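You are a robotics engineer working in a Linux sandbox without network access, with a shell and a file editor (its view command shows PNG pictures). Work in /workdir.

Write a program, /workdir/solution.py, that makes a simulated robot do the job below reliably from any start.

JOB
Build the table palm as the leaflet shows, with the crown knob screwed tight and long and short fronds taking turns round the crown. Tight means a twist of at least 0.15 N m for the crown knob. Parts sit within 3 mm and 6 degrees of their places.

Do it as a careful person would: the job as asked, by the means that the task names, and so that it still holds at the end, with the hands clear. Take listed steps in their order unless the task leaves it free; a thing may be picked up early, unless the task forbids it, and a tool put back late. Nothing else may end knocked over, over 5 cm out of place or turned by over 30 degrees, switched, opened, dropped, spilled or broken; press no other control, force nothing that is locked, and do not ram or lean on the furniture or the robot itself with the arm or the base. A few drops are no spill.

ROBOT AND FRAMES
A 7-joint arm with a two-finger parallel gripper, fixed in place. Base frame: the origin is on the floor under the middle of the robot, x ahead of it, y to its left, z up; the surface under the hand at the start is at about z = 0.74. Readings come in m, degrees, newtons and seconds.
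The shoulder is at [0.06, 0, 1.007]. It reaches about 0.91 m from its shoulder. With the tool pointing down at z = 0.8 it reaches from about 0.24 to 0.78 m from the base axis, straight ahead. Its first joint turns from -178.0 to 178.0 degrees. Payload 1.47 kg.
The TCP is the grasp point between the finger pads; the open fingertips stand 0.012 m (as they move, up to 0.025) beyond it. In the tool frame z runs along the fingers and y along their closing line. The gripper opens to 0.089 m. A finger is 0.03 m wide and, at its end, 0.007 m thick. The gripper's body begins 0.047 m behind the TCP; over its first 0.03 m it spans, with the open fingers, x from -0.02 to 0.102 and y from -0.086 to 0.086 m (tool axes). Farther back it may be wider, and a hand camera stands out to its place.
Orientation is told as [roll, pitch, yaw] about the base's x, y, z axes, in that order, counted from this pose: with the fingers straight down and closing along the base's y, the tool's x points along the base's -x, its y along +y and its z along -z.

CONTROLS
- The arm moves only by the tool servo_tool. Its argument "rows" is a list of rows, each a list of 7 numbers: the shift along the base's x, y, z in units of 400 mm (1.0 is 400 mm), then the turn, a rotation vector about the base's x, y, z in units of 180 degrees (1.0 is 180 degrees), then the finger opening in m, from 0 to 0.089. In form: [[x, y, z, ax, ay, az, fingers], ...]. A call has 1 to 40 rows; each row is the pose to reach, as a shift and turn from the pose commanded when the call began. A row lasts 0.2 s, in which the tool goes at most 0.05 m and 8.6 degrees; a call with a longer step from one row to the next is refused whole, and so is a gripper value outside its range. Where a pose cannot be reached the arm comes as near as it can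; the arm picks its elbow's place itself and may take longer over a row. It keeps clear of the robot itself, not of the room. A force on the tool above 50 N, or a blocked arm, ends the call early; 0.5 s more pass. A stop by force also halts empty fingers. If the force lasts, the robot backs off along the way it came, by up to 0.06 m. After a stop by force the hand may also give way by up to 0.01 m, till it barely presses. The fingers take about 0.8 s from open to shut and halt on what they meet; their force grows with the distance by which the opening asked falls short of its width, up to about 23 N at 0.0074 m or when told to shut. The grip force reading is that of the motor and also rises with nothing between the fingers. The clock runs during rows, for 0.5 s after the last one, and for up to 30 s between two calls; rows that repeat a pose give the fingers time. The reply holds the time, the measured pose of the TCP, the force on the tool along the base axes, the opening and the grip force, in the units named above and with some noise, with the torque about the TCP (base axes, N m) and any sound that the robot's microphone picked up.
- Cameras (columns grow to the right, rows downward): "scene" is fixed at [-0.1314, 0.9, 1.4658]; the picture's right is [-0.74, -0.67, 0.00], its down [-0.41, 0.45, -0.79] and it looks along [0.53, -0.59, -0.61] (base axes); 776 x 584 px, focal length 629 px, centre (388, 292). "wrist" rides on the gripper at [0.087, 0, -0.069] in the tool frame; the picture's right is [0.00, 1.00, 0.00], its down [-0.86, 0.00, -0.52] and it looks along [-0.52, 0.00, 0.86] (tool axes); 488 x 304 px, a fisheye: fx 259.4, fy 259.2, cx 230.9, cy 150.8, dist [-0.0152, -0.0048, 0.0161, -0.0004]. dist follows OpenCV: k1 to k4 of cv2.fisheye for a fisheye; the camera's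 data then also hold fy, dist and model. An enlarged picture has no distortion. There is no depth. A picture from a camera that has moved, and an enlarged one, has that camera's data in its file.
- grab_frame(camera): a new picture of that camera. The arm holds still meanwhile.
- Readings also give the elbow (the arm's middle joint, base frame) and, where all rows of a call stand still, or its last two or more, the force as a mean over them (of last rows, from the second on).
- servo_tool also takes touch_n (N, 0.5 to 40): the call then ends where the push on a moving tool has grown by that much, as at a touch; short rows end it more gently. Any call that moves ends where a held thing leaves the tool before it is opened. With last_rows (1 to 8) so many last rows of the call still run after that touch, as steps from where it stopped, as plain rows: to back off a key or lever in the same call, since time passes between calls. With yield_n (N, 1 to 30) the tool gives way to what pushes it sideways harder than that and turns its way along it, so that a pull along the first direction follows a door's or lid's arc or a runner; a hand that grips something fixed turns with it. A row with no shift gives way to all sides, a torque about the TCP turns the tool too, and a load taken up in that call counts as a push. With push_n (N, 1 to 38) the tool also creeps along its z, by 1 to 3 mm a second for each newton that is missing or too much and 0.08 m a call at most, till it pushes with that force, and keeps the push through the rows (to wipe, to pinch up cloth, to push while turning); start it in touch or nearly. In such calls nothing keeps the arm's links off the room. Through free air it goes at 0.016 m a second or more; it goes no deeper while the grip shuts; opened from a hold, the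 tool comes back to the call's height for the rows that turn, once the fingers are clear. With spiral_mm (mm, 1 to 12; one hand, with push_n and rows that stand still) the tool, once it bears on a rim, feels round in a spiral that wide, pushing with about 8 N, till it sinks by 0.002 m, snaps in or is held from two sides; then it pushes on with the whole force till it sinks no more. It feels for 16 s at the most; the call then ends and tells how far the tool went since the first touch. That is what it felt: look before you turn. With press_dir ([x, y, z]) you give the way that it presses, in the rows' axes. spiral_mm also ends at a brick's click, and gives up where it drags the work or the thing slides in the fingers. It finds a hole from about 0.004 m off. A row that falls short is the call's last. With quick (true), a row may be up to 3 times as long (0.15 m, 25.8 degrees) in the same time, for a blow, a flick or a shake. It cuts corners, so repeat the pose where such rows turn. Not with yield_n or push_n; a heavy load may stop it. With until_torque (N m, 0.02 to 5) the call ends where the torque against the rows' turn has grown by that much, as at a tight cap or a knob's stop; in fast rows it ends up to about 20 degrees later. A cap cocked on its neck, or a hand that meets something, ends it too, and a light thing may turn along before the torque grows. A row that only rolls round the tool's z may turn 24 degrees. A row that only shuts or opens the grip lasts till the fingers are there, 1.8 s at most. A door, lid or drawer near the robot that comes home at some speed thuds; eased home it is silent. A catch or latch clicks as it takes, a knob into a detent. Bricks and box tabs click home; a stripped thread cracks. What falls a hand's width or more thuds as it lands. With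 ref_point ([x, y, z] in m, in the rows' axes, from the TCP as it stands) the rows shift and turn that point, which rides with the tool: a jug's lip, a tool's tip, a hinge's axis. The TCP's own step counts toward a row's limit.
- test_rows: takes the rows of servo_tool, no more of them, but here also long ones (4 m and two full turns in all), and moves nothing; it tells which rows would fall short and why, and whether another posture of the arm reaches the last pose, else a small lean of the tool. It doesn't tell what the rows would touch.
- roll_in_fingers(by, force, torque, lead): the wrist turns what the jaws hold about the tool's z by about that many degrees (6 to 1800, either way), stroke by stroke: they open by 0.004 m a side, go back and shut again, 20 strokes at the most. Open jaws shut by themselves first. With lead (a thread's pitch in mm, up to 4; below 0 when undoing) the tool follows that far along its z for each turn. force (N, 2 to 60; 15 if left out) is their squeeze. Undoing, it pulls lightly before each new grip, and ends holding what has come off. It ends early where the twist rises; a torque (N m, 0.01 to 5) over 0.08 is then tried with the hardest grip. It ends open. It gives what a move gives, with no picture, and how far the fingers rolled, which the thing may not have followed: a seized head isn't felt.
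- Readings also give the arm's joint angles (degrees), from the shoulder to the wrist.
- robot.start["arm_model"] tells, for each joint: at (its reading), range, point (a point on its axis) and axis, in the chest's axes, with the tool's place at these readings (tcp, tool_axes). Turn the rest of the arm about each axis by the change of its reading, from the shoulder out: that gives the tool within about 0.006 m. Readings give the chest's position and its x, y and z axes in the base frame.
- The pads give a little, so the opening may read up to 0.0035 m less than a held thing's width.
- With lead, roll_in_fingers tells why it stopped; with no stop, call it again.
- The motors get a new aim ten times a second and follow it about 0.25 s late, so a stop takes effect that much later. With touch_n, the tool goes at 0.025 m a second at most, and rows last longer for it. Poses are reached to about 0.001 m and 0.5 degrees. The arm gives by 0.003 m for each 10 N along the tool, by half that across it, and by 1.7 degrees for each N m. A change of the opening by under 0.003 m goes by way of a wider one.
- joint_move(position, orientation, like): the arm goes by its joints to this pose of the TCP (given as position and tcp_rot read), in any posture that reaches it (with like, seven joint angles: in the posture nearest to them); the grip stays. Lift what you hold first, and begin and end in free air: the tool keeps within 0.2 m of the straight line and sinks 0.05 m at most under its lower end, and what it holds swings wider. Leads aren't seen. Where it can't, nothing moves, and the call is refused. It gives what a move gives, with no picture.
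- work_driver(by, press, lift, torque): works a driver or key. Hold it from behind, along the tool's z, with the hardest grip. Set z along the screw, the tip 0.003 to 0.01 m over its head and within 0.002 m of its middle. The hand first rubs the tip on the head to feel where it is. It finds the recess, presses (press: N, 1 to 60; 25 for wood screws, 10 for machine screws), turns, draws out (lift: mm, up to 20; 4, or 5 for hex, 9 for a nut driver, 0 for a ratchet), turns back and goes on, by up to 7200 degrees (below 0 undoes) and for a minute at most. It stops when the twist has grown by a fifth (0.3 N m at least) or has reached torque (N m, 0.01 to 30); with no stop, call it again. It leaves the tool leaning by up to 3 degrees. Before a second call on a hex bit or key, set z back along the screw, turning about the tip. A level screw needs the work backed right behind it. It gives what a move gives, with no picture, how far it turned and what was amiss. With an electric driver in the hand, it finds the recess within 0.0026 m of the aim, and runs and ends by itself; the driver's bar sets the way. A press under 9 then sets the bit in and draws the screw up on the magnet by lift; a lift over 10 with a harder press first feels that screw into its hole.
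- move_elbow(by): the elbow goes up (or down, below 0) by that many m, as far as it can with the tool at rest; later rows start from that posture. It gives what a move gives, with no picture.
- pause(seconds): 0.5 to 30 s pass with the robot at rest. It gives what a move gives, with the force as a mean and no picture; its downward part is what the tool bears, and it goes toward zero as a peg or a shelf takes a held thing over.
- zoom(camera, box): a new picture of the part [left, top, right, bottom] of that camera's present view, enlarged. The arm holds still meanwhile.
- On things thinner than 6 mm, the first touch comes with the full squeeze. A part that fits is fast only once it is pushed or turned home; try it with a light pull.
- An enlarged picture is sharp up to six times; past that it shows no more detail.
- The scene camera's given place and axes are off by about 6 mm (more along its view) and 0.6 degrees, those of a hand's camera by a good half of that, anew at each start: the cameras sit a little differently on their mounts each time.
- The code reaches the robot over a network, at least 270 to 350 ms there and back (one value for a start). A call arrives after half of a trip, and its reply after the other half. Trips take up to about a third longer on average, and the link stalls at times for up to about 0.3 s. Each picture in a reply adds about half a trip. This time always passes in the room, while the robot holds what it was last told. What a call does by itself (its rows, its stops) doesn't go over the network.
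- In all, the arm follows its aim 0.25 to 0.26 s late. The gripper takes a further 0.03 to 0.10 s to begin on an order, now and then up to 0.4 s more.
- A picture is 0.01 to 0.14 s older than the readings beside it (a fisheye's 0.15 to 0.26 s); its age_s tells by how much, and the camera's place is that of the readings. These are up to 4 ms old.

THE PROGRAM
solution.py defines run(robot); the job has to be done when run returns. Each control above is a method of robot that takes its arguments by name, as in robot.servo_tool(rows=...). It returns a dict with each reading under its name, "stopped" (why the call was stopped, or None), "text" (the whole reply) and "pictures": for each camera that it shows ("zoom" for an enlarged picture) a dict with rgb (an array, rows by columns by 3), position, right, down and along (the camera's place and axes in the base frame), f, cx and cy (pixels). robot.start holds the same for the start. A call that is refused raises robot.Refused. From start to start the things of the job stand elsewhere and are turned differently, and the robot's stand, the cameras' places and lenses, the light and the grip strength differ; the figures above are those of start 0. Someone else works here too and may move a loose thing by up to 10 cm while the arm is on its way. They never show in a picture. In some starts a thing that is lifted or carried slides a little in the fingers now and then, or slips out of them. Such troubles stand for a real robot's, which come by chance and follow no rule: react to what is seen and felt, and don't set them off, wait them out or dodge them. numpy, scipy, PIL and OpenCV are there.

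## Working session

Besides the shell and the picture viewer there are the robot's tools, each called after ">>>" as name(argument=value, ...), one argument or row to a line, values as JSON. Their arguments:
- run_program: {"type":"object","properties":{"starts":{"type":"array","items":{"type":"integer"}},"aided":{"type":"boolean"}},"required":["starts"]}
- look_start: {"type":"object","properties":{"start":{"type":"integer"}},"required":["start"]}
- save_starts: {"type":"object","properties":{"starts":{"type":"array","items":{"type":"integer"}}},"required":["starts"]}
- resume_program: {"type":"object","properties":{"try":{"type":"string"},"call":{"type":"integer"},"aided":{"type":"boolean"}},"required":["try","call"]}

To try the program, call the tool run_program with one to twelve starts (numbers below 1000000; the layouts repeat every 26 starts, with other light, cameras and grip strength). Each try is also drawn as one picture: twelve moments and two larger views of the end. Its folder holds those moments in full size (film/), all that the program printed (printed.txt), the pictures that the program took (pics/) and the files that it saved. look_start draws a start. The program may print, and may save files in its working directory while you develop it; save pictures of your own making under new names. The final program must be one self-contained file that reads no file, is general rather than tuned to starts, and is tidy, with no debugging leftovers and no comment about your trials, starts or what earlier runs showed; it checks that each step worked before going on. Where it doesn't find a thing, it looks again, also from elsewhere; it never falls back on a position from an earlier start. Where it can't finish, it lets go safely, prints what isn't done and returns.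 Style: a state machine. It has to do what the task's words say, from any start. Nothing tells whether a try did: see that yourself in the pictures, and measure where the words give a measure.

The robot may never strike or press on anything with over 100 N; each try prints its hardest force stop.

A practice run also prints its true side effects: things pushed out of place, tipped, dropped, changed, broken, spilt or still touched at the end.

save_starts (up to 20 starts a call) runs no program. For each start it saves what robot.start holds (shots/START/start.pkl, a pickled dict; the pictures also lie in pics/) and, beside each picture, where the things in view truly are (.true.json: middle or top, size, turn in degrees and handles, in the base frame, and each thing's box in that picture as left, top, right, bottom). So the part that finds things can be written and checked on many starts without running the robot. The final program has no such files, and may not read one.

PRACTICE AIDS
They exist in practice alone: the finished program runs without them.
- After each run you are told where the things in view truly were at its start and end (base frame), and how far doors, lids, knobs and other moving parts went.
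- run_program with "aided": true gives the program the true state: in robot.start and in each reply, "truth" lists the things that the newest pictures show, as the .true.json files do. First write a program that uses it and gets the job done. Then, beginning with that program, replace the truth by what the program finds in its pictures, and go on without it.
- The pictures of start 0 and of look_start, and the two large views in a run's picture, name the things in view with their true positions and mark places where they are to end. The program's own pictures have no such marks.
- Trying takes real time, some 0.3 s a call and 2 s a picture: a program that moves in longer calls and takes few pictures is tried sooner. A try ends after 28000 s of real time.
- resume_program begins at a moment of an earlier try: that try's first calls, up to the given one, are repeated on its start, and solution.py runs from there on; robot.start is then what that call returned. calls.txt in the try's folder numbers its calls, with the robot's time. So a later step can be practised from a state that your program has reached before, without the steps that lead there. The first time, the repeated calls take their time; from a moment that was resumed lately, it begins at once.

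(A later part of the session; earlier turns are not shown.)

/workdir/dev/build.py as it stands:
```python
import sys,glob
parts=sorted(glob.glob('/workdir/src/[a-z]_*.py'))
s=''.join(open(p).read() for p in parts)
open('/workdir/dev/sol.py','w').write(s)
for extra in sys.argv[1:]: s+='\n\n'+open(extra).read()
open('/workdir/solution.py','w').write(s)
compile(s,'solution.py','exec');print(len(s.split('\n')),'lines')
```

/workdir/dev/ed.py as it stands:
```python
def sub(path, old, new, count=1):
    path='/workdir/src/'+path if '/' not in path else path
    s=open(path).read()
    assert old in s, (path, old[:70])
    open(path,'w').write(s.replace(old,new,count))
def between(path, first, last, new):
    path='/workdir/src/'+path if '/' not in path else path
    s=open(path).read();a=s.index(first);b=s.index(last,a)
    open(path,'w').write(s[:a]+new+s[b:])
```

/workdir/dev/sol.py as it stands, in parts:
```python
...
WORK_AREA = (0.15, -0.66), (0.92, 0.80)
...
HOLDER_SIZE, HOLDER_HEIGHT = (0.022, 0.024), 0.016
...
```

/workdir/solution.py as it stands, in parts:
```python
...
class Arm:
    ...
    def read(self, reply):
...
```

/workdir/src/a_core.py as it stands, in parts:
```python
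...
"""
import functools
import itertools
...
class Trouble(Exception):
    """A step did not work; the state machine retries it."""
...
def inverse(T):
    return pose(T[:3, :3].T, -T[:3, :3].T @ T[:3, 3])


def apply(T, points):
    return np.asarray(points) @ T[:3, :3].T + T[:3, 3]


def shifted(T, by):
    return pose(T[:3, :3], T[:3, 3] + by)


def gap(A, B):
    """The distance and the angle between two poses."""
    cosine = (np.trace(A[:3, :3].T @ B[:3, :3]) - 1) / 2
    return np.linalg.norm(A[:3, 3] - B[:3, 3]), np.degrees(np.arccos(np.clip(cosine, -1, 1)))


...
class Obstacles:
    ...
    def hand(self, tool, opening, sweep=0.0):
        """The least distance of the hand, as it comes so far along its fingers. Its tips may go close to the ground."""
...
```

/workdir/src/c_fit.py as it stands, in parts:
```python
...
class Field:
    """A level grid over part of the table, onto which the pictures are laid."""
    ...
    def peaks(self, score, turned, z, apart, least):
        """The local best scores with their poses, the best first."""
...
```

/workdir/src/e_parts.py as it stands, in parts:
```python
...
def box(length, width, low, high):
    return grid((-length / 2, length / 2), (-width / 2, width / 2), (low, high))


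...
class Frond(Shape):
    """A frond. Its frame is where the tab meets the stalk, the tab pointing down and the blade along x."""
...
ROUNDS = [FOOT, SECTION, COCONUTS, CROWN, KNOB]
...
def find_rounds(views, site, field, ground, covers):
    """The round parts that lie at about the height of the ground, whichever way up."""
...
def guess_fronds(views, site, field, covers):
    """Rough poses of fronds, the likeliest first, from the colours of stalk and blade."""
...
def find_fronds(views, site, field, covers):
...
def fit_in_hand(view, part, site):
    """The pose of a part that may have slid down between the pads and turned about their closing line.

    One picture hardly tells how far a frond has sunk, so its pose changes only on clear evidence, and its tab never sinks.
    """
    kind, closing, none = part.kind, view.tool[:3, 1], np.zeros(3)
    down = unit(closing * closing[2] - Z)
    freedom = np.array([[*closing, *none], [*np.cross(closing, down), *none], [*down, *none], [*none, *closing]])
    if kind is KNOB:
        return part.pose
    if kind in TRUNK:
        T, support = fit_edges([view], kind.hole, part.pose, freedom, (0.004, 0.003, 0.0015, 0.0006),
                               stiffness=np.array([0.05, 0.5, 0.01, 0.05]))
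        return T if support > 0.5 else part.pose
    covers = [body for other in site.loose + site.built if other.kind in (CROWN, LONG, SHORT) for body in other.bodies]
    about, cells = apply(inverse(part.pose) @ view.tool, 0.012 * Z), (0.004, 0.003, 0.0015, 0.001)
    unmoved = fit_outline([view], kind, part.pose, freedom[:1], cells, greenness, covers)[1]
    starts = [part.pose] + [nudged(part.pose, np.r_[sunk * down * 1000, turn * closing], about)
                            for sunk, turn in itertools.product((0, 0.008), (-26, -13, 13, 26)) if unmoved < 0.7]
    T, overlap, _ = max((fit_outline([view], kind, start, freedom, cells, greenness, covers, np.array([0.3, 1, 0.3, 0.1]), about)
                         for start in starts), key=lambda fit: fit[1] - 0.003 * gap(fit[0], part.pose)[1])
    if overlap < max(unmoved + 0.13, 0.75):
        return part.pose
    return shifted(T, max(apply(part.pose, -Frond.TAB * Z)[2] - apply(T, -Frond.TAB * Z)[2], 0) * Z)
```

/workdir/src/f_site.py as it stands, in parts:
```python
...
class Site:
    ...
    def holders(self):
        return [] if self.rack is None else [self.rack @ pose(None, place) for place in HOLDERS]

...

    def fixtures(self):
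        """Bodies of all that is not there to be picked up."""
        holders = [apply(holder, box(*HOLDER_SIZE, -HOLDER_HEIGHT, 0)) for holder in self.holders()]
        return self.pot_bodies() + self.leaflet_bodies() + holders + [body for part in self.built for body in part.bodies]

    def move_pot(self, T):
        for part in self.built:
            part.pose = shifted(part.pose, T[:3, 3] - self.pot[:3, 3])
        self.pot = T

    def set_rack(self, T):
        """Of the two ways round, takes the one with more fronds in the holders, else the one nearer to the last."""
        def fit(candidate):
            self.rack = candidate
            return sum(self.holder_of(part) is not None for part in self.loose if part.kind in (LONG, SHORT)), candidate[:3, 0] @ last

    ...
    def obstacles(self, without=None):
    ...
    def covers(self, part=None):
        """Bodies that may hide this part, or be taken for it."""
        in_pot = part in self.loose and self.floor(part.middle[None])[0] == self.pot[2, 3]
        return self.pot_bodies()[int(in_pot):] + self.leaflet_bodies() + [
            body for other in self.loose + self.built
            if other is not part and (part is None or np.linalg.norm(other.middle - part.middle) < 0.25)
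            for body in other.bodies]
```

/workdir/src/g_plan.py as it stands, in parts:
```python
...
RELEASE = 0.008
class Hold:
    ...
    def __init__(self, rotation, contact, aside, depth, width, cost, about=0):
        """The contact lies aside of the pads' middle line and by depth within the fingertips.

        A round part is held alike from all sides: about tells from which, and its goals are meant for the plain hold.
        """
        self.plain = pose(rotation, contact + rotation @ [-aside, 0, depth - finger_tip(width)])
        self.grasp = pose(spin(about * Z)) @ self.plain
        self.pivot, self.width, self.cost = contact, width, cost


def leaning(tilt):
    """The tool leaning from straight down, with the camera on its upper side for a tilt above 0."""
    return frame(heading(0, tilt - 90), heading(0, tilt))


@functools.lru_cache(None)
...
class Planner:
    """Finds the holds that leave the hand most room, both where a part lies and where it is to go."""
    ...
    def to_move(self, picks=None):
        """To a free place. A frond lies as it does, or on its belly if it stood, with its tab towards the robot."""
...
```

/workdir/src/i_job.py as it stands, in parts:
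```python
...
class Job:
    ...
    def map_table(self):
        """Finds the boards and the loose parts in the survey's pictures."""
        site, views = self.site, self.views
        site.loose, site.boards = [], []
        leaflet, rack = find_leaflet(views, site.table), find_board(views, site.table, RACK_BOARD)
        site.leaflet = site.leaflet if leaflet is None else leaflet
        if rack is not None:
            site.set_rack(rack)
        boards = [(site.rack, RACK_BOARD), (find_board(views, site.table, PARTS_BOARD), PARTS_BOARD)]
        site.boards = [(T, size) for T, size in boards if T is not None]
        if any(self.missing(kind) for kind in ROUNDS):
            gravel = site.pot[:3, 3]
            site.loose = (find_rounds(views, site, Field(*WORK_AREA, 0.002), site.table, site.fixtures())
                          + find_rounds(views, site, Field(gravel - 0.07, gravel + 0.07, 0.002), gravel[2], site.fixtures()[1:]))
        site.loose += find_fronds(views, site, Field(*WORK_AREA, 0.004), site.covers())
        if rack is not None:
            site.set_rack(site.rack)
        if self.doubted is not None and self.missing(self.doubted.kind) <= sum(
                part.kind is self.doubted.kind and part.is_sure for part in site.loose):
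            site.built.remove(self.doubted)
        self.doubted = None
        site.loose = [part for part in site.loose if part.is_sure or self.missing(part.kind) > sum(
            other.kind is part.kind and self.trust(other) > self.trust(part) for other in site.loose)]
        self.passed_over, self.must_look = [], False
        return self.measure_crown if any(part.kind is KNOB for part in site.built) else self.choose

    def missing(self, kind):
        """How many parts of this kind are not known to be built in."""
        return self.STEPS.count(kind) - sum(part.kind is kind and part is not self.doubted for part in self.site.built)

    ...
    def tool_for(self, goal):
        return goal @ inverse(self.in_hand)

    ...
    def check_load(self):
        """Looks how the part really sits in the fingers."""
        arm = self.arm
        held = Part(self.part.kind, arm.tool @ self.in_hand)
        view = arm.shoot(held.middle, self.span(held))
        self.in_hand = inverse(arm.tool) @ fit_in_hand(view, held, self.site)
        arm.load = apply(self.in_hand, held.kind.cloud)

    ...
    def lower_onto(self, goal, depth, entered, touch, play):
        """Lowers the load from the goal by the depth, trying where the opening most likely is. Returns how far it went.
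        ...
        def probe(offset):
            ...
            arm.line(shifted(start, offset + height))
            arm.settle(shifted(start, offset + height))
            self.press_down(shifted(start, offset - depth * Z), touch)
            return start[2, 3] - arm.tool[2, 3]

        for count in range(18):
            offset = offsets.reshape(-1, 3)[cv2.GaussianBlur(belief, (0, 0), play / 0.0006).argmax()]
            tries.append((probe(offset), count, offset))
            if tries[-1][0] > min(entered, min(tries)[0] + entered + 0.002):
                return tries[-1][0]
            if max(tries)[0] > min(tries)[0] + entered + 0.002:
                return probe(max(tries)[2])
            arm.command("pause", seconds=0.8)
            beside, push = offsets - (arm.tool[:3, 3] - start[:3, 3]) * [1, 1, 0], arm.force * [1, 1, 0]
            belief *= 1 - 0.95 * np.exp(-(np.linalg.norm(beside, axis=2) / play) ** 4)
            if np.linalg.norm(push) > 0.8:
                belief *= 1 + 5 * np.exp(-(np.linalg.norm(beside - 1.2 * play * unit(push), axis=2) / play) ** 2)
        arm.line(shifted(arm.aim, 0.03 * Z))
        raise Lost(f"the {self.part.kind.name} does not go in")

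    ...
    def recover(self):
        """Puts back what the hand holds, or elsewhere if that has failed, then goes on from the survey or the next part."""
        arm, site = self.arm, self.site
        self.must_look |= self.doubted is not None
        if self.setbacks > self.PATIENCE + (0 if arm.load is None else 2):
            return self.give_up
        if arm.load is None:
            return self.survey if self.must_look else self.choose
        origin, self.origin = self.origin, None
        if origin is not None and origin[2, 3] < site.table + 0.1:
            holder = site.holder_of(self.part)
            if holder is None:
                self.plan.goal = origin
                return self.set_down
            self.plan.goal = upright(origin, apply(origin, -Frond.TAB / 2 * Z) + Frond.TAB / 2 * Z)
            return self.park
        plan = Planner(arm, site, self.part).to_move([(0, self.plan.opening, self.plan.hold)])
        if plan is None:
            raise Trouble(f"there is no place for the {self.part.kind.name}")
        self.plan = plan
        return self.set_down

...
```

View /workdir/pics/m.png

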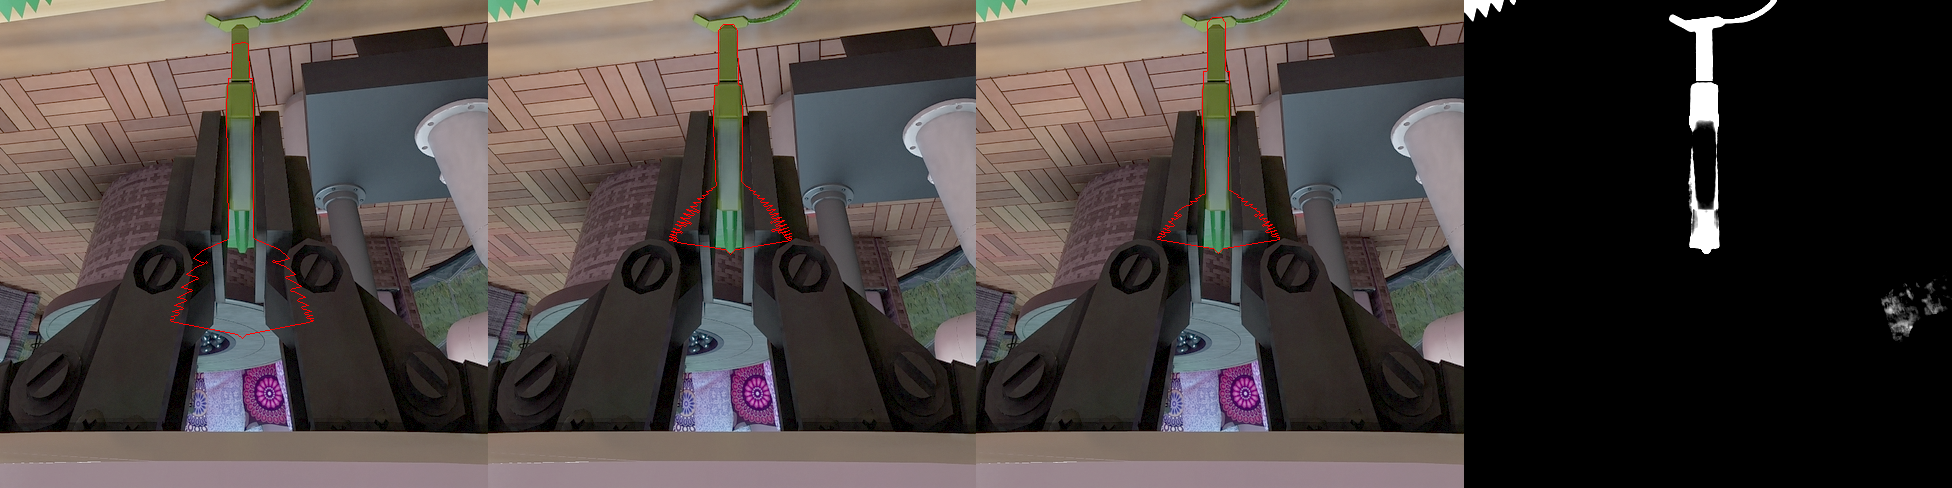

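```bash
cd /workdir; sed -n '/^class Frond/,/^def fit_in_hand/p' src/e_parts.py
```

```text
class Frond(Shape):
    """A frond. Its frame is where the tab meets the stalk, the tab pointing down and the blade along x."""
    TAB, THICKNESS, BREADTH = 0.018, 0.008, 0.0125
    SAG = pose(spin(3.3 * Y), [0.001, 0, 0.0015])

    def __init__(self, name, stalk, rib, widths, sweep, droop, margin, rests):
        stalk = np.insert(np.vstack([[(-4, 0), (4, 0)], stalk]), 1, 0, axis=1) / 1000
        u = np.linspace(0, 1, 24)[:, None]
        spine = np.hstack([(1 - u) ** 3, 3 * u * (1 - u) ** 2, 3 * u * u * (1 - u), u ** 3]) @ np.insert(rib, 1, 0, axis=1) / 1000
        along = unit(np.gradient(spine, axis=0, edge_order=2))
        width = np.polynomial.chebyshev.chebval(2 * u - 1, widths) / 1000
        rise = along * np.polyval(sweep, width) - np.cross(along, Y) * np.polyval(droop, width)
        tips = [spine + rise + side * width * Y for side in (1, -1)]
        leaflets = [np.stack([spine - 0.0035 * along, belly - 0.0018 * along, tip, belly + 0.0018 * along,
                              spine + 0.0035 * along], 1) for tip in tips for belly in [0.2 * spine + 0.8 * tip]]
        joints = np.vstack([stalk[3:5].mean(0), spine[2::3]])
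        girth = np.linspace(0.002, 0.0006, len(joints))[:, None, None] * np.array([Y, -Y, Z - X, X - Z])
        ribs = [np.vstack((joints[:, None] + girth)[i:i + 2]) for i in range(len(joints) - 1)]
        tab = np.vstack([box(0.008, 0.005, -0.0155, 0), box(0.0056, 0.0026, -self.TAB, 0)])
        super().__init__([np.vstack([stalk + 0.0035 * Y, stalk - 0.0035 * Y]), tab, *np.vstack(leaflets), *ribs])
        self.name, self.cloud, self.tip = name, filled(self.pieces, 0.004), spine[-1]
        self.heel, self.neck = 0.004 * Z, stalk[2:5].mean(0)
        self.blade_cloud = filled(np.vstack(leaflets), 0.004)
        self.blade = Obstacles([(filled([side[0] for side in leaflets], 0.002), 0.0025),
                                (filled(np.vstack([side[1:] for side in leaflets]), 0.003), margin)], lambda points: -1.0, None)
        self.stalk_marks = np.linspace(self.heel, self.neck, 8)
        self.blade_marks = np.vstack([(0.3 * spine + 0.7 * tip)[1::3] for tip in tips] + [spine[[0, 8, 16, 23]]])
        self.belly_pitch = dict(rests)[0]
        self.rests = [self.lying(roll, pitch) for roll, pitch in rests]
        self.rests.append(pose(spin(3 * Y), (BOARD_HEIGHT + self.TAB) * Z - self.middle[0] * X))

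    def lying(self, roll, pitch):
        turn = spin(pitch * Y) @ spin(roll * X)
        return pose(turn, [*(-turn @ self.middle)[:2], -(self.points @ turn[2]).min()])


BROWN, YELLOW = ((-0.6, 0.2), (-0.16, 0.65)), ((-0.45, 0.45), (-0.02, 1.5))
GREEN, BRASS = ((0.15, 0.2), (0.55, 0.95)), ((-0.55, 0.5), (0.1, 1.8))
FOOT = Round("trunk foot", [(5.5, 0), (7.5, 0), (27, 0), (26.8, 9), (17.3, 26), (5.5, 26)], [3],
             0.053, (2, 5), (0, 120, 180), BROWN)
SECTION = Round("trunk section", [(5.5, 0), (7.5, 0), (14.3, 0), (15.1, 6), (18.7, 25), (14, 27), (5.5, 27)], [3, 5],
                0.036, (9, 24), (0, 82, 180), BROWN)
COCONUTS = Round("coconut ring", [(5.5, 0), (16, 0), (22, 2), (25.5, 8), (22, 14), (16, 16), (5.5, 16)], [2, 3, 4],
                 0.048, (2, 7), (0, 90), YELLOW)
CROWN = Round("crown", [(5.5, 0), (26, 0), (29, 5), (29, 22), (5.5, 22)], [], 0.058, (5, 14), (0, 90, 180), GREEN)
KNOB = Round("crown knob", [(2.7, 0), (9, 0), (9, 6), (12.8, 7), (12.8, 22), (2, 30)], [2, 3, 4, 5],
             0.0255, (8, 15), (0, 90), BRASS)
LONG = Frond("long frond", [(35.6, 23.1), (34.4, 29.6), (28.2, 30.2), (-3.9, 10.3)],
             [(36.8, 29.1), (65.5, 54.0), (111.9, 36.8), (123.5, 13.4)], (18.4, -3.4, -7.3), (0.395, -0.001), (0.29, -0.0027),
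             0.0055, [(0, 13), (180, -18), (72, 0), (-72, 0)])
SHORT = Frond("short frond", [(26.1, 31.4), (26.0, 39.2), (18.8, 40.6), (-3.9, 10.9)],
              [(23.8, 40.6), (35.6, 73.5), (75.4, 88.3), (96.9, 73.1)], (16.4, -3.0, -6.6), (0.265, 0.0006), (0.18, 0.0002),
              0.003, [(68, 11), (-68, 11), (0, 42), (180, -48)])
TRUNK = [FOOT] + [SECTION] * 4 + [COCONUTS, CROWN]
ROUNDS = [FOOT, SECTION, COCONUTS, CROWN, KNOB]
SLOTS = [pose(spin(45 * k * Z), 0.02035 * heading(45 * k) + CROWN.height * Z) for k in range(8)]
SLOT_EDGES = rectangle(0.0086, 0.0056, count=6)
HOLDER_EDGES = np.vstack([rectangle(*HOLDER_SIZE, count=8), SLOT_EDGES])
CROWN_EDGES = np.vstack([CROWN.rim] + [np.hstack([apply(slot, SLOT_EDGES[:, :3]), SLOT_EDGES[:, 3:] @ slot[:3, :3].T])
                                        for slot in SLOTS])


class Part:
    """One of the things to build with, where it was last seen."""

    def __init__(self, kind, T, quality=1.0):
        self.kind, self.pose, self.quality = kind, T, quality
        self.moved = self.inspected = False

    @property
    def middle(self):
        return apply(self.pose, self.kind.middle)

    @property
    def is_sure(self):
        return self.quality > (0.8 if self.kind is KNOB else 0.88 if isinstance(self.kind, Frond) else 0.92)

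    @property
    def tilt(self):
        return angle_between(self.pose[:3, 2], Z)

    @property
    def bodies(self):
        return self.kind.bodies(self.pose)

    @property
    def cloud(self):
        return apply(self.pose, self.kind.cloud)


def soft(excess, width):
    return np.clip(0.5 + excess / width, 0, 1)


def greenness(view):
    def make():
        a, b = view.tint
        leafy = 0.7 * (a + b - 0.42 - 12 / (view.rgb[..., 1] + 6))
        return soft(np.minimum(np.minimum(leafy, a + 0.2 * b - 0.1), b + 0.05), 0.2)
    return view.cached("greenness", make)


def brassiness(view):
    def make():
        a, b = view.tint
        return cv2.morphologyEx(soft(np.minimum(b + 0.3 * a - 0.5, 0.2 - a), 0.2), cv2.MORPH_CLOSE, np.ones((5, 5)))
    return view.cached("brassiness", make)


def coloured(view, tints):
    """1 where the tint lies between these two."""
    return view.cached(tints, lambda: cv2.inRange(cv2.merge(view.tint), *tints) / np.float32(255))


def showing(views, point):
    return [view for view in views if view.sample(view.free, view.project(point[None]))[0] > 0.99]


def ridges(view):
    """How clear an edge there is, from 0 to 1, at every pixel and across each of eight directions."""
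    def make():
        width = max(0.0006 * view.focal / (view.eye[2] - TABLE_HEIGHT), 1.0)
        image = cv2.GaussianBlur(contrast(view), (0, 0), 0.6 * width)
        gx, gy = (cv2.Sobel(image, cv2.CV_32F, *order, scale=width / 4) for order in ((1, 0), (0, 1)))
        xx, xy, yy = (cv2.transform(product, np.ones((1, 3))) for product in (gx * gx, gx * gy, gy * gy))
        slopes = [np.sqrt(np.abs(c * c * xx + 2 * c * s * xy + s * s * yy)) for c, s, _ in np.float32(circle(1, count=16)[:8])]
        return np.dstack([np.clip((slopes[k] - 0.5 * slopes[k - 4]) / 0.08, 0, 1) for k in range(8)])
    return view.cached("ridges", make)


def edge_evidence(view, curves, T, shifts, mask):
    """For each shift of the curves, the sum of the edges along them, and the number of their points in sight."""
    pixels, normals = across(view, curves, T)
    seen = view.sample(mask, pixels) > 0.99
    spots = pixels[seen] + (view.project(T[:3, 3] + shifts) - view.project(T[:3, 3]))[:, None]
    columns, rows = (spots + 0.5).clip(0, np.array(view.size) - 1).astype(int).transpose(2, 0, 1)
    directions = np.round(np.arctan2(normals[seen, 1], normals[seen, 0]) * 8 / np.pi).astype(int) % 8
    return ridges(view)[rows, columns, directions].sum(1), seen.sum()


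def roundness(view):
    """How fully edges enclose each pixel, at the same distance on opposite sides."""
    def make():
        cell = 0.002 * view.focal / 0.52
        size = tuple(int(side / cell) for side in view.size)
        total = np.zeros(size[::-1], np.float32)
        for k, direction in enumerate(circle(1, count=16)[:8, :2]):
            edges = cv2.dilate(cv2.resize(ridges(view)[..., k] * view.free, size, interpolation=cv2.INTER_AREA), None)
            sides = [[cv2.warpAffine(edges, np.column_stack([np.eye(2), np.round(side * r * direction)]), size)
                      for r in range(4, 18)] for side in (1, -1)]
            total += np.minimum(*sides).max(0) / 8
        return cv2.resize(cv2.GaussianBlur(total, (0, 0), 1), view.size)
    return view.cached("roundness", make)


def slots_up(views, T):
    """The crown's pose, turned over if the face that is best in sight shows slots where it should not, or none where it should."""
    view = max(views, key=lambda view: abs(unit(view.eye - T[:3, 3]) @ T[:3, 2]))
    facing = unit(view.eye - T[:3, 3]) @ T[:3, 2]
    ring = apply(T, circle(SLOTS[0][0, 3], CROWN.height * (facing > 0), 64))
    slotted = abs(np.fft.rfft(view.sample(contrast(view), view.project(ring))[:, 1])[8]) > 2.0
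    return T if abs(facing) < 0.4 or slotted == (facing > 0) else T @ pose(spin(180 * X), CROWN.height * Z)


def judge_round(views, kind, T, covers):
    """The round part at this pose with its quality, and how much of the pictures it explains."""
    near, core = grid(*[(-0.0005, 0, 0.0005)] * 2, [0]), apply(T, 0.8 * kind.cloud[::5] + 0.2 * kind.middle)
    total = count = 0.0
    for view in views:
        mask = open_to(view, covers)
        sums, seen = edge_evidence(view, kind.edges(view, T), T, near, mask)
        total += sums.max() * min(kind.colour_share(view, core) / max(0.6 * view.sample(mask, view.project(core)).mean(), 0.01), 1)
        count += seen
    return Part(kind, T, total / max(count, 0.4 * len(kind.edges(views[0], T)) * len(views))), (total - 0.45 * count) / len(views)


def fit_round(views, kind, T, covers):
    """Refines the pose of a round part, and judges it."""
    if kind is KNOB:
        T, overlap, sights = fit_outline(views, kind, T, ANYHOW, (0.003, 0.0015, 0.0007), brassiness, covers, 0.1)
        return Part(kind, T, overlap * min(sights / 0.4, 1)), 150 * (overlap - 0.6)
    T = fit_edges(views, kind.edges, T, ANYHOW, (0.003, 0.002, 0.001), stiffness=0.1, covers=covers)[0]
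    if kind is CROWN:
        T = fit_edges(views, kind.edges, slots_up(views, T), ANYHOW, (0.002, 0.001), stiffness=0.1, covers=covers)[0]
    return judge_round(views, kind, T, covers)


def guess_rests(views, kind, places, tilts, reach, covers):
    """The likeliest poses of a round part within reach of the places, from the edges alone."""
    if kind is KNOB:
        return [kind.resting(tilt, yaw, places[0]) for tilt, yaw in [(0, 0)] + [(90, yaw) for yaw in range(0, 360, 60)]]
    steps, masks, guesses = np.linspace(-reach, reach, 15), [open_to(view, covers) for view in views], []
    shifts = grid(steps, steps, [0])
    for tilt, place in itertools.product(tilts, places):
        best, most = None, -np.inf
        for yaw in range(0, 360, 12) if tilt % 180 else (0,):
            T, gain = kind.resting(tilt, yaw, place), 0
            for view, mask in zip(views, masks):
                total, count = edge_evidence(view, kind.edges(view, T)[::2], T, shifts, mask)
                gain = gain + cv2.dilate(np.float32(total - 0.45 * count).reshape(len(steps), -1), np.ones((2, 2)))
            if gain.max() > most:
                best, most = shifted(T, shifts[gain.argmax()]), gain.max()
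        guesses.append((most * (1 - 0.1 * kind.leans(tilt)), best))
    return [T for _, T in sorted(guesses, key=lambda guess: -guess[0])[:3]]


def identify(views, site, place, reach, covers, leaning=()):
    """The round part near the place that explains most of the pictures, or None. It may also lean at these tilts."""
    floors = sorted(set(site.floor(place + circle(0.015, count=8))), reverse=True)
    places, fits = [np.r_[place[:2], floor] for floor in floors], []
    for kind in ROUNDS:
        if np.mean([kind.colour_share(view, place + circle(0.009, count=16)) for view in views]) > 0.4:
            tilts = [*kind.tilts, *filter(kind.leans, leaning)]
            fits += [fit_round(views, kind, T, covers) for T in guess_rests(views, kind, places, tilts, reach, covers)]
    return max((fit for fit in fits if fit[0].quality > 0.78), default=[None],
               key=lambda fit: fit[1] * (1 - 0.12 * fit[0].kind.leans(fit[0].tilt)))[0]


def find_rounds(views, site, field, ground, covers):
    """The round parts that lie at about the height of the ground, whichever way up."""
    def taken(place, parts):
        return any(np.linalg.norm((part.middle - place)[:2]) < 0.4 * part.kind.width + 0.006 for part in parts)

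    level, found, parts = ground + 0.018, [], []
    score = cv2.GaussianBlur(field.lay(views, lambda view: roundness(view) * open_to(view, covers), level), (0, 0), 1.5)
    places = field.places(level)
    while score.max() > 0.72 and len(found) < 40:
        place = places[np.unravel_index(score.argmax(), score.shape)]
        score[np.linalg.norm(places - place, axis=2) < 0.016] = 0
        seeing = sorted(showing(views, place), key=lambda view: np.linalg.norm(view.eye - place))[:3]
        if seeing and not taken(place, [part for part in found if part.quality > 0.93]):
            found += filter(None, [identify(seeing, site, place, 0.012, covers)])
    for part in sorted(found, key=lambda part: -part.quality - 0.1 * (part.kind in (FOOT, COCONUTS))):
        if not taken(part.middle, parts):
            parts.append(part)
    return parts


def guess_fronds(views, site, field, covers):
    """Rough poses of fronds, the likeliest first, from the colours of stalk and blade."""
    masks = {id(view): greenness(view) * ~view.draw(covers, 1) for view in views}
    colours = {"stalk": lambda a, b: a < 0.45,
               LONG: lambda a, b: (b < 0.27 + 0.6 * a) & (a > 0.25),
               SHORT: lambda a, b: (b > 0.27 + 0.6 * a) & (a > 0.3)}
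    images = {(name, id(view)): cv2.dilate(masks[id(view)] * (0.3 + 0.7 * np.float32(test(*view.tint))), None)
              for name, test in colours.items() for view in views}
    layers, guesses = {}, []
    for kind in (LONG, SHORT):
        names = ["stalk"] * 2 * len(kind.stalk_marks) + [kind] * len(kind.blade_marks)
        for rest in kind.rests:
            marks = apply(rest, np.vstack([kind.stalk_marks, kind.stalk_marks, kind.blade_marks]))
            keys = [(name, round(z / 0.008)) for name, z in zip(names, marks[:, 2])]
            for name, level in set(keys) - set(layers):
                layers[name, level] = field.lay(views, lambda view: images[name, id(view)], site.table + 0.008 * level)
            score, turned = field.search([layers[key] for key in keys], marks, range(0, 360, 6))
            guesses += [Part(kind, T @ rest, quality) for quality, T in field.peaks(score, turned, site.table, 0.015, 0.5)]
    return sorted(guesses, key=lambda guess: -guess.quality)


def fit_frond(views, frond, site, covers, cells, **options):
    """Refines a frond's pose. A tab that stands in a holder is left out of the comparison."""
    if site.holder_of(frond) is not None:
        covers = covers + [apply(frond.pose, box(0.012, 0.01, -Frond.TAB - 0.002, 0))]
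    T, overlap, sights = fit_outline(views, frond.kind, frond.pose, ANYHOW, cells, greenness, covers, **options)
    return Part(frond.kind, T, overlap * min(sights / 0.5, 1))


def find_fronds(views, site, field, covers):
    def blade(frond):
        return apply(frond.pose, frond.kind.blade_marks).mean(0)

    def others(frond=None):
        return covers + [body for other in fronds if other is not frond for body in other.bodies]

    guesses, fronds = guess_fronds(views, site, field, covers), []
    for _ in range(16):
        if not guesses:
            break
        rivals = [guess for guess in guesses if np.linalg.norm(blade(guess) - blade(guesses[0])) < 0.025]
        seeing = sorted(showing(views, blade(rivals[0])), key=lambda view: np.linalg.norm(view.eye - blade(rivals[0])))[:4]
        best = Part(None, None, 0.0)
        for rival in rivals[:8]:
            if best.quality < 0.88:
                best = max(best, fit_frond(seeing, rival, site, others(), (0.005, 0.003)), key=lambda frond: frond.quality)
        guesses = [guess for guess in guesses if guess not in rivals]
        if best.quality > 0.6:
            fronds.append(best)
            tree = cKDTree(best.cloud)
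            guesses = [guess for guess in guesses
                       if np.median(tree.query(apply(guess.pose, guess.kind.blade_marks))[0]) > 0.012]
    fronds = [fit_frond(showing(views, blade(frond)), frond, site, others(frond), (0.002, 0.001)) for frond in fronds]
    return [frond for frond in fronds if frond.quality > 0.65]


def refit(views, part, site):
    """A part's pose from close pictures, with a quality that tells whether it is there at all."""
    kind, covers = part.kind, site.covers(part)
    if isinstance(kind, Frond):
        found = fit_frond(views, part, site, covers, (0.003, 0.0015, 0.0007))
        if site.holder_of(found) is not None:
            roll = np.degrees(np.arcsin(found.pose[2, 1])) * unit(np.cross(found.pose[:3, 1], Z))
            found.pose = nudged(found.pose, np.r_[0, 0, 0, -roll], np.zeros(3))
        return found if found.quality > 0.7 else None
    found = fit_round(views, kind, part.pose, covers)[0]
    if found.tilt < (25 if kind is KNOB else 5):
        T = kind.resting(0, 0, np.r_[found.middle[:2], site.floor(found.middle[None])])
        found.pose = (fit_outline(views, kind, T, SHIFT, (0.001, 0.0005), brassiness, covers, 0.3) if kind is KNOB else
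                      fit_edges(views, kind.hole, shifted(T, (found.middle[2] - apply(T, kind.middle)[2]) * Z), SHIFT, (0.0015, 0.001)))[0]
        found.pose[2, 3] = T[2, 3] if abs(found.pose[2, 3] - T[2, 3]) < 0.003 else found.pose[2, 3]
    return found if found.quality > 0.75 else None


def on_trunk(view, part):
    """Whether the part's top shows its colour, and evenly, on either side of the rod."""
    top = apply(part.pose, part.kind.height * Z)
    arcs = [top + 0.0138 * np.array([heading(azimuth_of(top - view.eye) + side * turn) for turn in range(45, 91, 5)]) for side in (1, -1)]
    return all(part.kind.colour_share(view, arc) > 0.75 and view.sample(contrast(view), view.project(arc))[:, 1].std() < 0.17
               for arc in arcs)


def guess_crown(views, site):
    """The crown's pose to a degree or so, from its rim, its dark slots and the fronds that stand in it."""
    crown = site.crown()
    T = fit_edges(views, CROWN.rim, crown.pose, SLIDE, (0.004, 0.002), covers=site.covers(crown))[0]
    slots = [slot[:3, 3] + 0.002 * k * slot[:3, 0] for slot in SLOTS for k in (-1, 0, 1)]
    blades = [apply(inverse(crown.pose) @ frond.pose, frond.kind.blade_marks) for frond in site.planted()]

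    def score(candidate):
        return sum(sum(view.sample(greenness(view), view.project(apply(candidate, marks))).mean() for marks in blades)
                   - view.sample(contrast(view), view.project(apply(candidate, slots)))[:, 1].mean() for view in views)
    return max((pose(spin((azimuth_of(T[:3, 0]) + turn) * Z), T[:3, 3]) for turn in range(-44, 45)), key=score)


def fit_crown(views, site, covers=()):
    """The pose of the crown on the trunk from its rim and its slots, or None."""
    crown = site.crown()
    above = [body for part in site.loose + site.built if part.middle[2] > crown.middle[2] for body in part.bodies]
    T, support = fit_edges(views, CROWN_EDGES, crown.pose, FLAT, (0.002, 0.0012, 0.001), stiffness=0.05,
                           covers=above + list(covers))
    return T if support > 0.45 else None


def palm_still_there(view, site, covers):
    """Whether the crown, or else the knob or the pot, is seen in its place."""
    T = fit_crown([view], site, covers)
    if T is not None:
        return np.less(gap(T, site.crown().pose), (0.002, 3)).all()
    knob = next(part for part in site.built if part.kind is KNOB)
    fronds = [body for frond in site.planted() for body in frond.bodies] + covers
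    T, overlap, _ = fit_outline([view], KNOB, knob.pose, SLIDE, (0.002, 0.001), brassiness, fronds)
    pot = fit_pot([view], site.pot, covers=site.covers()[1:] + covers)
    return (overlap > 0.55 and gap(T, knob.pose)[0] < 0.003) or (pot is not None and gap(pot, site.pot)[0] < 0.002)


def still_there(view, part, site):
    """False if the picture shows the part's place, and the part is not in it."""
    kind, covers = part.kind, site.covers(part)
    if kind in TRUNK:
        T = fit_edges([view], kind.edges, part.pose, SLIDE, (0.003, 0.0015), covers=covers)[0]
        return gap(T, part.pose)[0] < 0.004 and judge_round([view], kind, T, covers)[0].quality > 0.72
    T, overlap, sights = fit_outline([view], kind, part.pose, SLIDE, (0.002, 0.001), brassiness if kind is KNOB else greenness, covers)
    return (overlap > 0.55 and gap(T, part.pose)[0] < 0.004) or sights < 0.15


def fit_holder(views, holder, site):
    """The pose of an empty holder from close pictures, or None."""
    covers = [body for part in site.loose for body in part.bodies]
    T = fit_edges(views, HOLDER_EDGES, holder, SLIDE, (0.004, 0.003, 0.002), covers=covers)[0]
    T, support = fit_edges(views, SLOT_EDGES, T, SLIDE, (0.0015, 0.001), covers=covers)
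    return T if support > 0.6 else None


def fit_in_hand(view, part, site):
```

```bash
cd /workdir; sed -n '1,/^def fit_outline/p' src/c_fit.py | head -150
```

```text
# ---------------------------------------------------------------- searching and fitting

class Field:
    """A level grid over part of the table, onto which the pictures are laid."""

    def __init__(self, low, high, step):
        self.low, self.step = np.array(low[:2], float), step
        self.size = np.ceil((np.array(high[:2]) - self.low) / step).astype(int) + 1

    def places(self, z=0.0):
        xs, ys = (self.low[i] + self.step * np.arange(self.size[i]) for i in (0, 1))
        return grid(xs, ys, [z]).reshape(len(xs), len(ys), 3).transpose(1, 0, 2)

    def lay(self, views, evidence, z, least=1.0):
        """The mean, at the height z, of what the views that see a place say about it."""
        total, weight = np.zeros((2, *self.size[::-1]), np.float32)
        for view in views:
            seen = view.plan(view.free, (*self.low, z), self.step, self.size)
            total += seen * view.plan(evidence(view), (*self.low, z), self.step, self.size)
            weight += seen
        return total / np.maximum(weight, least)

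    def gather(self, layers, points):
        """For every place the sum of the layers, each read at its point's offset from there."""
        total = np.zeros(self.size[::-1], np.float32)
        (w, h), offsets = self.size, np.round(np.asarray(points)[:, :2] / self.step).astype(int)
        for layer, (i, j) in zip(layers, offsets):
            if abs(i) < w and abs(j) < h:
                total[max(0, -j):h - max(0, j), max(0, -i):w - max(0, i)] += \
                    layer[max(0, j):h + min(0, j), max(0, i):w + min(0, i)]
        return total

    def search(self, layers, points, yaws):
        """The mean score of a pattern of points at every place, and the yaw that gives it."""
        best = np.full(self.size[::-1], -np.inf, np.float32)
        turned = np.zeros(self.size[::-1], np.float32)
        for yaw in yaws:
            score = self.gather(layers, points @ spin(yaw * Z).T)
            turned[score > best] = yaw
            np.maximum(best, score, out=best)
        return best / len(points), turned

    def peaks(self, score, turned, z, apart, least):
        """The local best scores with their poses, the best first."""
        size = 2 * int(apart / self.step) + 1
        rows, columns = np.nonzero((score >= cv2.dilate(score, np.ones((size, size), np.uint8))) & (score > least))
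        found = []
        for j, i in sorted(zip(rows, columns), key=lambda cell: -score[cell]):
            T = pose(spin((0 if turned is None else turned[j, i]) * Z), [*(self.low + self.step * np.array([i, j])), z])
            if all(gap(T, other)[0] > apart for _, other in found):
                found.append((float(score[j, i]), T))
        return found


SLIDE = np.eye(6)[[0, 1]]
SHIFT = np.eye(6)[[0, 1, 2]]
FLAT = np.eye(6)[[0, 1, 5]]
LEANING = np.eye(6)[[0, 1, 2, 3, 4]]
ANYHOW = np.eye(6)


def nudged(T, change, about):
    """The pose after a shift (mm) and a turn (degrees) about a point of the thing, both in base axes."""
    turn, pivot = spin(change[3:]), apply(T, about)
    return pose(turn @ T[:3, :3], pivot + turn @ (T[:3, 3] - pivot) + change[:3] / 1000)


def loop(points):
    """A closed curve as points with their tangents."""
    return np.hstack([points, unit(np.roll(points, -1, 0) - np.roll(points, 1, 0))])


def rectangle(length, width, z=0.0, count=6):
    corners = np.array([[1, 1, 0], [-1, 1, 0], [-1, -1, 0], [1, -1, 0]]) * [length / 2, width / 2, 0] + z * Z
    return np.array([[*(a + share * (b - a)), *unit(b - a)] for a, b in zip(corners, np.roll(corners, -1, 0))
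                     for share in np.linspace(0.15, 0.85, count)])


def contrast(view):
    return view.cached("contrast", lambda: np.log(view.rgb + 12))


def open_to(view, covers, grow=1):
    """1 where neither the hand nor one of these bodies is in the way."""
    return view.free * ~view.draw(covers, grow) if len(covers) else view.free


def across(view, curves, T):
    """Where the points of curves lie in the picture, and the directions across the curves there."""
    points = apply(T, curves[:, :3])
    pixels = view.project(points)
    return pixels, unit(view.project(points + 0.001 * curves[:, 3:] @ T[:3, :3].T) - pixels)[:, ::-1] * [1, -1]


def fit_edges(views, curves, T, freedom, reaches, image=contrast, stiffness=0.01, covers=()):
    """Moves a thing till its curves lie on edges. Returns its pose and the share of points with an edge.

    The curves may be a function of view and pose. reaches tells, round by round, how far to each side an edge is sought;
    covers are bodies in the way.
    """
    curves_in = curves if callable(curves) else lambda *_, fixed=curves: fixed
    start, change, about = T, np.zeros(len(freedom)), curves_in(views[0], T)[:, :3].mean(0)
    masks = [open_to(view, covers, 2) for view in views]
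    support = 0.0
    for reach in reaches:
        matches, in_sight = [], 0
        for view, mask in zip(views, masks):
            curves = curves_in(view, T)
            pixels, normals = across(view, curves, T)
            scale = view.focal / np.linalg.norm(T[:3, 3] - view.eye)
            half = max(reach * scale, 2.0)
            offsets = np.linspace(-half, half, 2 * int(half * 1.5) + 1)
            spots = pixels[:, None] + offsets[:, None] * normals[:, None]
            step = normals[:, None] * max(0.8, 0.00015 * scale)
            rise = view.sample(image(view), spots + step) - view.sample(image(view), spots - step)
            strength = np.linalg.norm(rise.reshape(*spots.shape[:2], -1), axis=2)
            peak = (strength * np.exp(-0.5 * (offsets / half) ** 2))[:, 1:-1].argmax(1) + 1
            a, b, c = (strength[np.arange(len(peak)), peak + k] for k in (-1, 0, 1))
            fine = np.clip((a - c) / np.minimum(2 * (a + c - 2 * b), -1e-6), -1, 1)
            seen = view.sample(mask, spots).min(1) > 0.99
            good = seen & (b > 0.035) & (b >= np.maximum(a, c))
            found = pixels + (offsets[peak] + fine * (offsets[1] - offsets[0]))[:, None] * normals
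            matches.append((view, curves[good, :3], found[good], normals[good] * 1000 / scale, np.minimum(b[good] / 0.15, 1)))
            in_sight += seen.sum()
        if sum(len(match[1]) for match in matches) < 12:
            return T, 0.0

        def misses(x):
            moved = nudged(start, x @ freedom, about)
            return np.concatenate([((view.project(apply(moved, points)) - found) * normals).sum(1)
                                   for view, points, found, normals, _ in matches])

        trust = np.concatenate([match[4] for match in matches])
        for _ in range(4):
            miss = misses(change)
            J = np.column_stack([(misses(change + 0.01 * e) - miss) / 0.01 for e in np.eye(len(freedom))])
            weight = trust / (1 + (miss / (250 * reach)) ** 2)
            change = change - np.linalg.solve(J.T @ (J * weight[:, None]) + stiffness * np.eye(len(freedom)),
                                              J.T @ (weight * miss) + stiffness * change)
        T = nudged(start, change @ freedom, about)
        support = (np.abs(misses(change)) < 500 * reach).sum() / max(in_sight, 0.3 * len(curves))
    return T, support


class Shape:
    """A thing as convex pieces, in its own frame."""

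    def __init__(self, pieces):
```

```bash
cd /workdir; cat > /tmp/e.py <<'E'
import sys;sys.path.insert(0,'dev')
from ed import *
sub('src/e_parts.py','np.r_[sunk * down * 1000, turn * closing]','np.r_[sunk * down, turn * closing]')
sub('src/e_parts.py','product((0, 0.008), (-26, -13, 13, 26))','product((0, 8), (-26, -13, 13, 26))')
sub('src/e_parts.py','fit[1] - 0.003 * gap(fit[0], part.pose)[1])','fit[1] - 0.002 * gap(fit[0], part.pose)[1])')
sub('src/e_parts.py','max(unmoved + 0.13, 0.75)','max(unmoved + 0.13, 0.55)')
sub('src/e_parts.py','def guess_fronds(views, site, field, covers):','def guess_fronds(views, field, ground, covers):')
sub('src/e_parts.py','site.table + 0.008 * level','ground + 0.008 * level')
sub('src/e_parts.py','field.peaks(score, turned, site.table, 0.015, 0.5)','field.peaks(score, turned, ground, 0.015, 0.5)')
sub('src/e_parts.py','''def find_fronds(views, site, field, covers):
''','''def find_fronds(views, site, field, ground, covers):
    """The fronds that stand or lie at about the height of the ground."""
''')
sub('src/e_parts.py','guess_fronds(views, site, field, covers), []','guess_fronds(views, field, ground, covers), []')
sub('src/c_fit.py','LEANING = np.eye(6)[[0, 1, 2, 3, 4]]\n','')
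between('src/f_site.py','    def fixtures(self):','    def move_pot','''    def holder_bodies(self):
        return [apply(holder, box(*HOLDER_SIZE, -HOLDER_HEIGHT, 0)) for holder in self.holders()]

''')
between('src/i_job.py','        if any(self.missing(kind) for kind in ROUNDS):','        if rack is not None:\n            site.set_rack(site.rack)','''        gravel = site.pot[:3, 3]
        grounds = [(WORK_AREA, site.table, False), ((gravel - 0.09, gravel + 0.09), gravel[2], True)]
        for area, ground, in_pot in grounds * any(self.missing(kind) for kind in ROUNDS):
            site.loose += find_rounds(views, site, Field(*area, 0.002), ground, site.covers()[in_pot:] + site.holder_bodies())
        for area, ground, in_pot in grounds:
            site.loose += find_fronds(views, site, Field(*area, 0.004), ground, site.covers()[in_pot:])
''')
sub('src/i_job.py','''            if tries[-1][0] > min(entered, min(tries)[0] + entered + 0.002):
                return tries[-1][0]
            if max(tries)[0] > min(tries)[0] + entered + 0.002:
                return probe(max(tries)[2])
''','''            if max(tries)[0] > np.clip(min(tries)[0] + entered + 0.002, -0.005, entered):
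                return tries[-1][0] if max(tries)[1] == count else probe(max(tries)[2])
''')
sub('src/i_job.py','''        arm = self.arm
        if self.lower_onto(shifted(goal, Frond.TAB * Z)''','''        arm = self.arm
        if self.site.obstacles().hand(self.tool_for(goal), arm.width + RELEASE) < -0.002:
            raise Trouble("the frond sits so in the fingers that they have no room")
        if self.lower_onto(shifted(goal, Frond.TAB * Z)''')
sub('src/i_job.py','''        plan = Planner(arm, site, self.part).to_move([(0, self.plan.opening, self.plan.hold)])
''','''        self.part.pose = arm.tool @ self.in_hand
        plan = Planner(arm, site, self.part).to_move([(0, self.plan.opening, self.plan.hold.as_held(self.in_hand))])
''')
sub('src/g_plan.py','''        self.pivot, self.width, self.cost = contact, width, cost
''','''        self.pivot, self.width, self.cost = contact, width, cost

    def as_held(self, in_hand):
        """This hold with the part as it really sits in the hand."""
        hold = copy.copy(self)
        hold.grasp, hold.plain = inverse(in_hand), self.plain @ inverse(in_hand @ self.grasp)
        return hold
''')
sub('src/a_core.py','import functools','import copy\nimport functools')
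E
python /tmp/e.py; grep -n "fixtures" src/*.py dev/trace.py dev/x_*.py; python dev/build.py; export OMP_NUM_THREADS=1; (timeout 560 python dev/v1.py 017_start{27,31} > /tmp/a.txt 2>&1 &  timeout 560 python dev/v1.py 017_start{33,37} > /tmp/b.txt 2>&1; wait); cat /tmp/a.txt /tmp/b.txt
```

```text
2483 lines
017_start27 113s [('cori', 0.96), ('crcr', 1.0), ('crkn', 0.88), ('lofr', 0.92), ('lofr', 0.92), ('lofr', 0.92), ('lofr', 0.93), ('shfr', 0.93), ('shfr', 0.93), ('shfr', 0.93), ('shfr', 0.94), ('trfo', 0.99), ('trse', 0.96), ('trse', 0.97), ('trse', 0.97), ('trse', 0.98)]
    41s short f r0.37 H c22 tilt6/10 o16
017_start31 96s [('cori', 0.95), ('crcr', 1.0), ('crkn', 0.9), ('lofr', 0.92), ('lofr', 0.93), ('lofr', 0.93), ('lofr', 0.94), ('shfr', 0.94), ('shfr', 0.94), ('shfr', 0.94), ('shfr', 0.94), ('trfo', 0.98), ('trse', 0.95), ('trse', 0.97), ('trse', 0.98), ('trse', 0.98)]
    37s short f r0.42 H c24 tilt26/30 o1 | short f r0.45 H c22 tilt5/10 o16 | short f r0.33 H c25 tilt5/10 o16
Traceback (most recent call last):
  File "/workdir/dev/v1.py", line 12, in <module>
    j,truth=job_at(run);t0=time.time();j.map_table();site,arm=j.site,j.arm
            ~~~~~~^^^^^
  File "/workdir/dev/v1.py", line 6, in job_at
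    vs,site,truth,call=surveys(run)[k];st=pickle.load(open(f'/workdir/runs/{run}/start.pkl','rb'))
                       ~~~~~~~~~~~~^^^
IndexError: list index out of range
```

```bash
cd /workdir; python dev/build.py dev/dbg.py dev/trace.py; cp -r src /tmp/src_019; python -c "import ast;ast.parse(open('solution.py').read())"
```

```text
2601 lines
```

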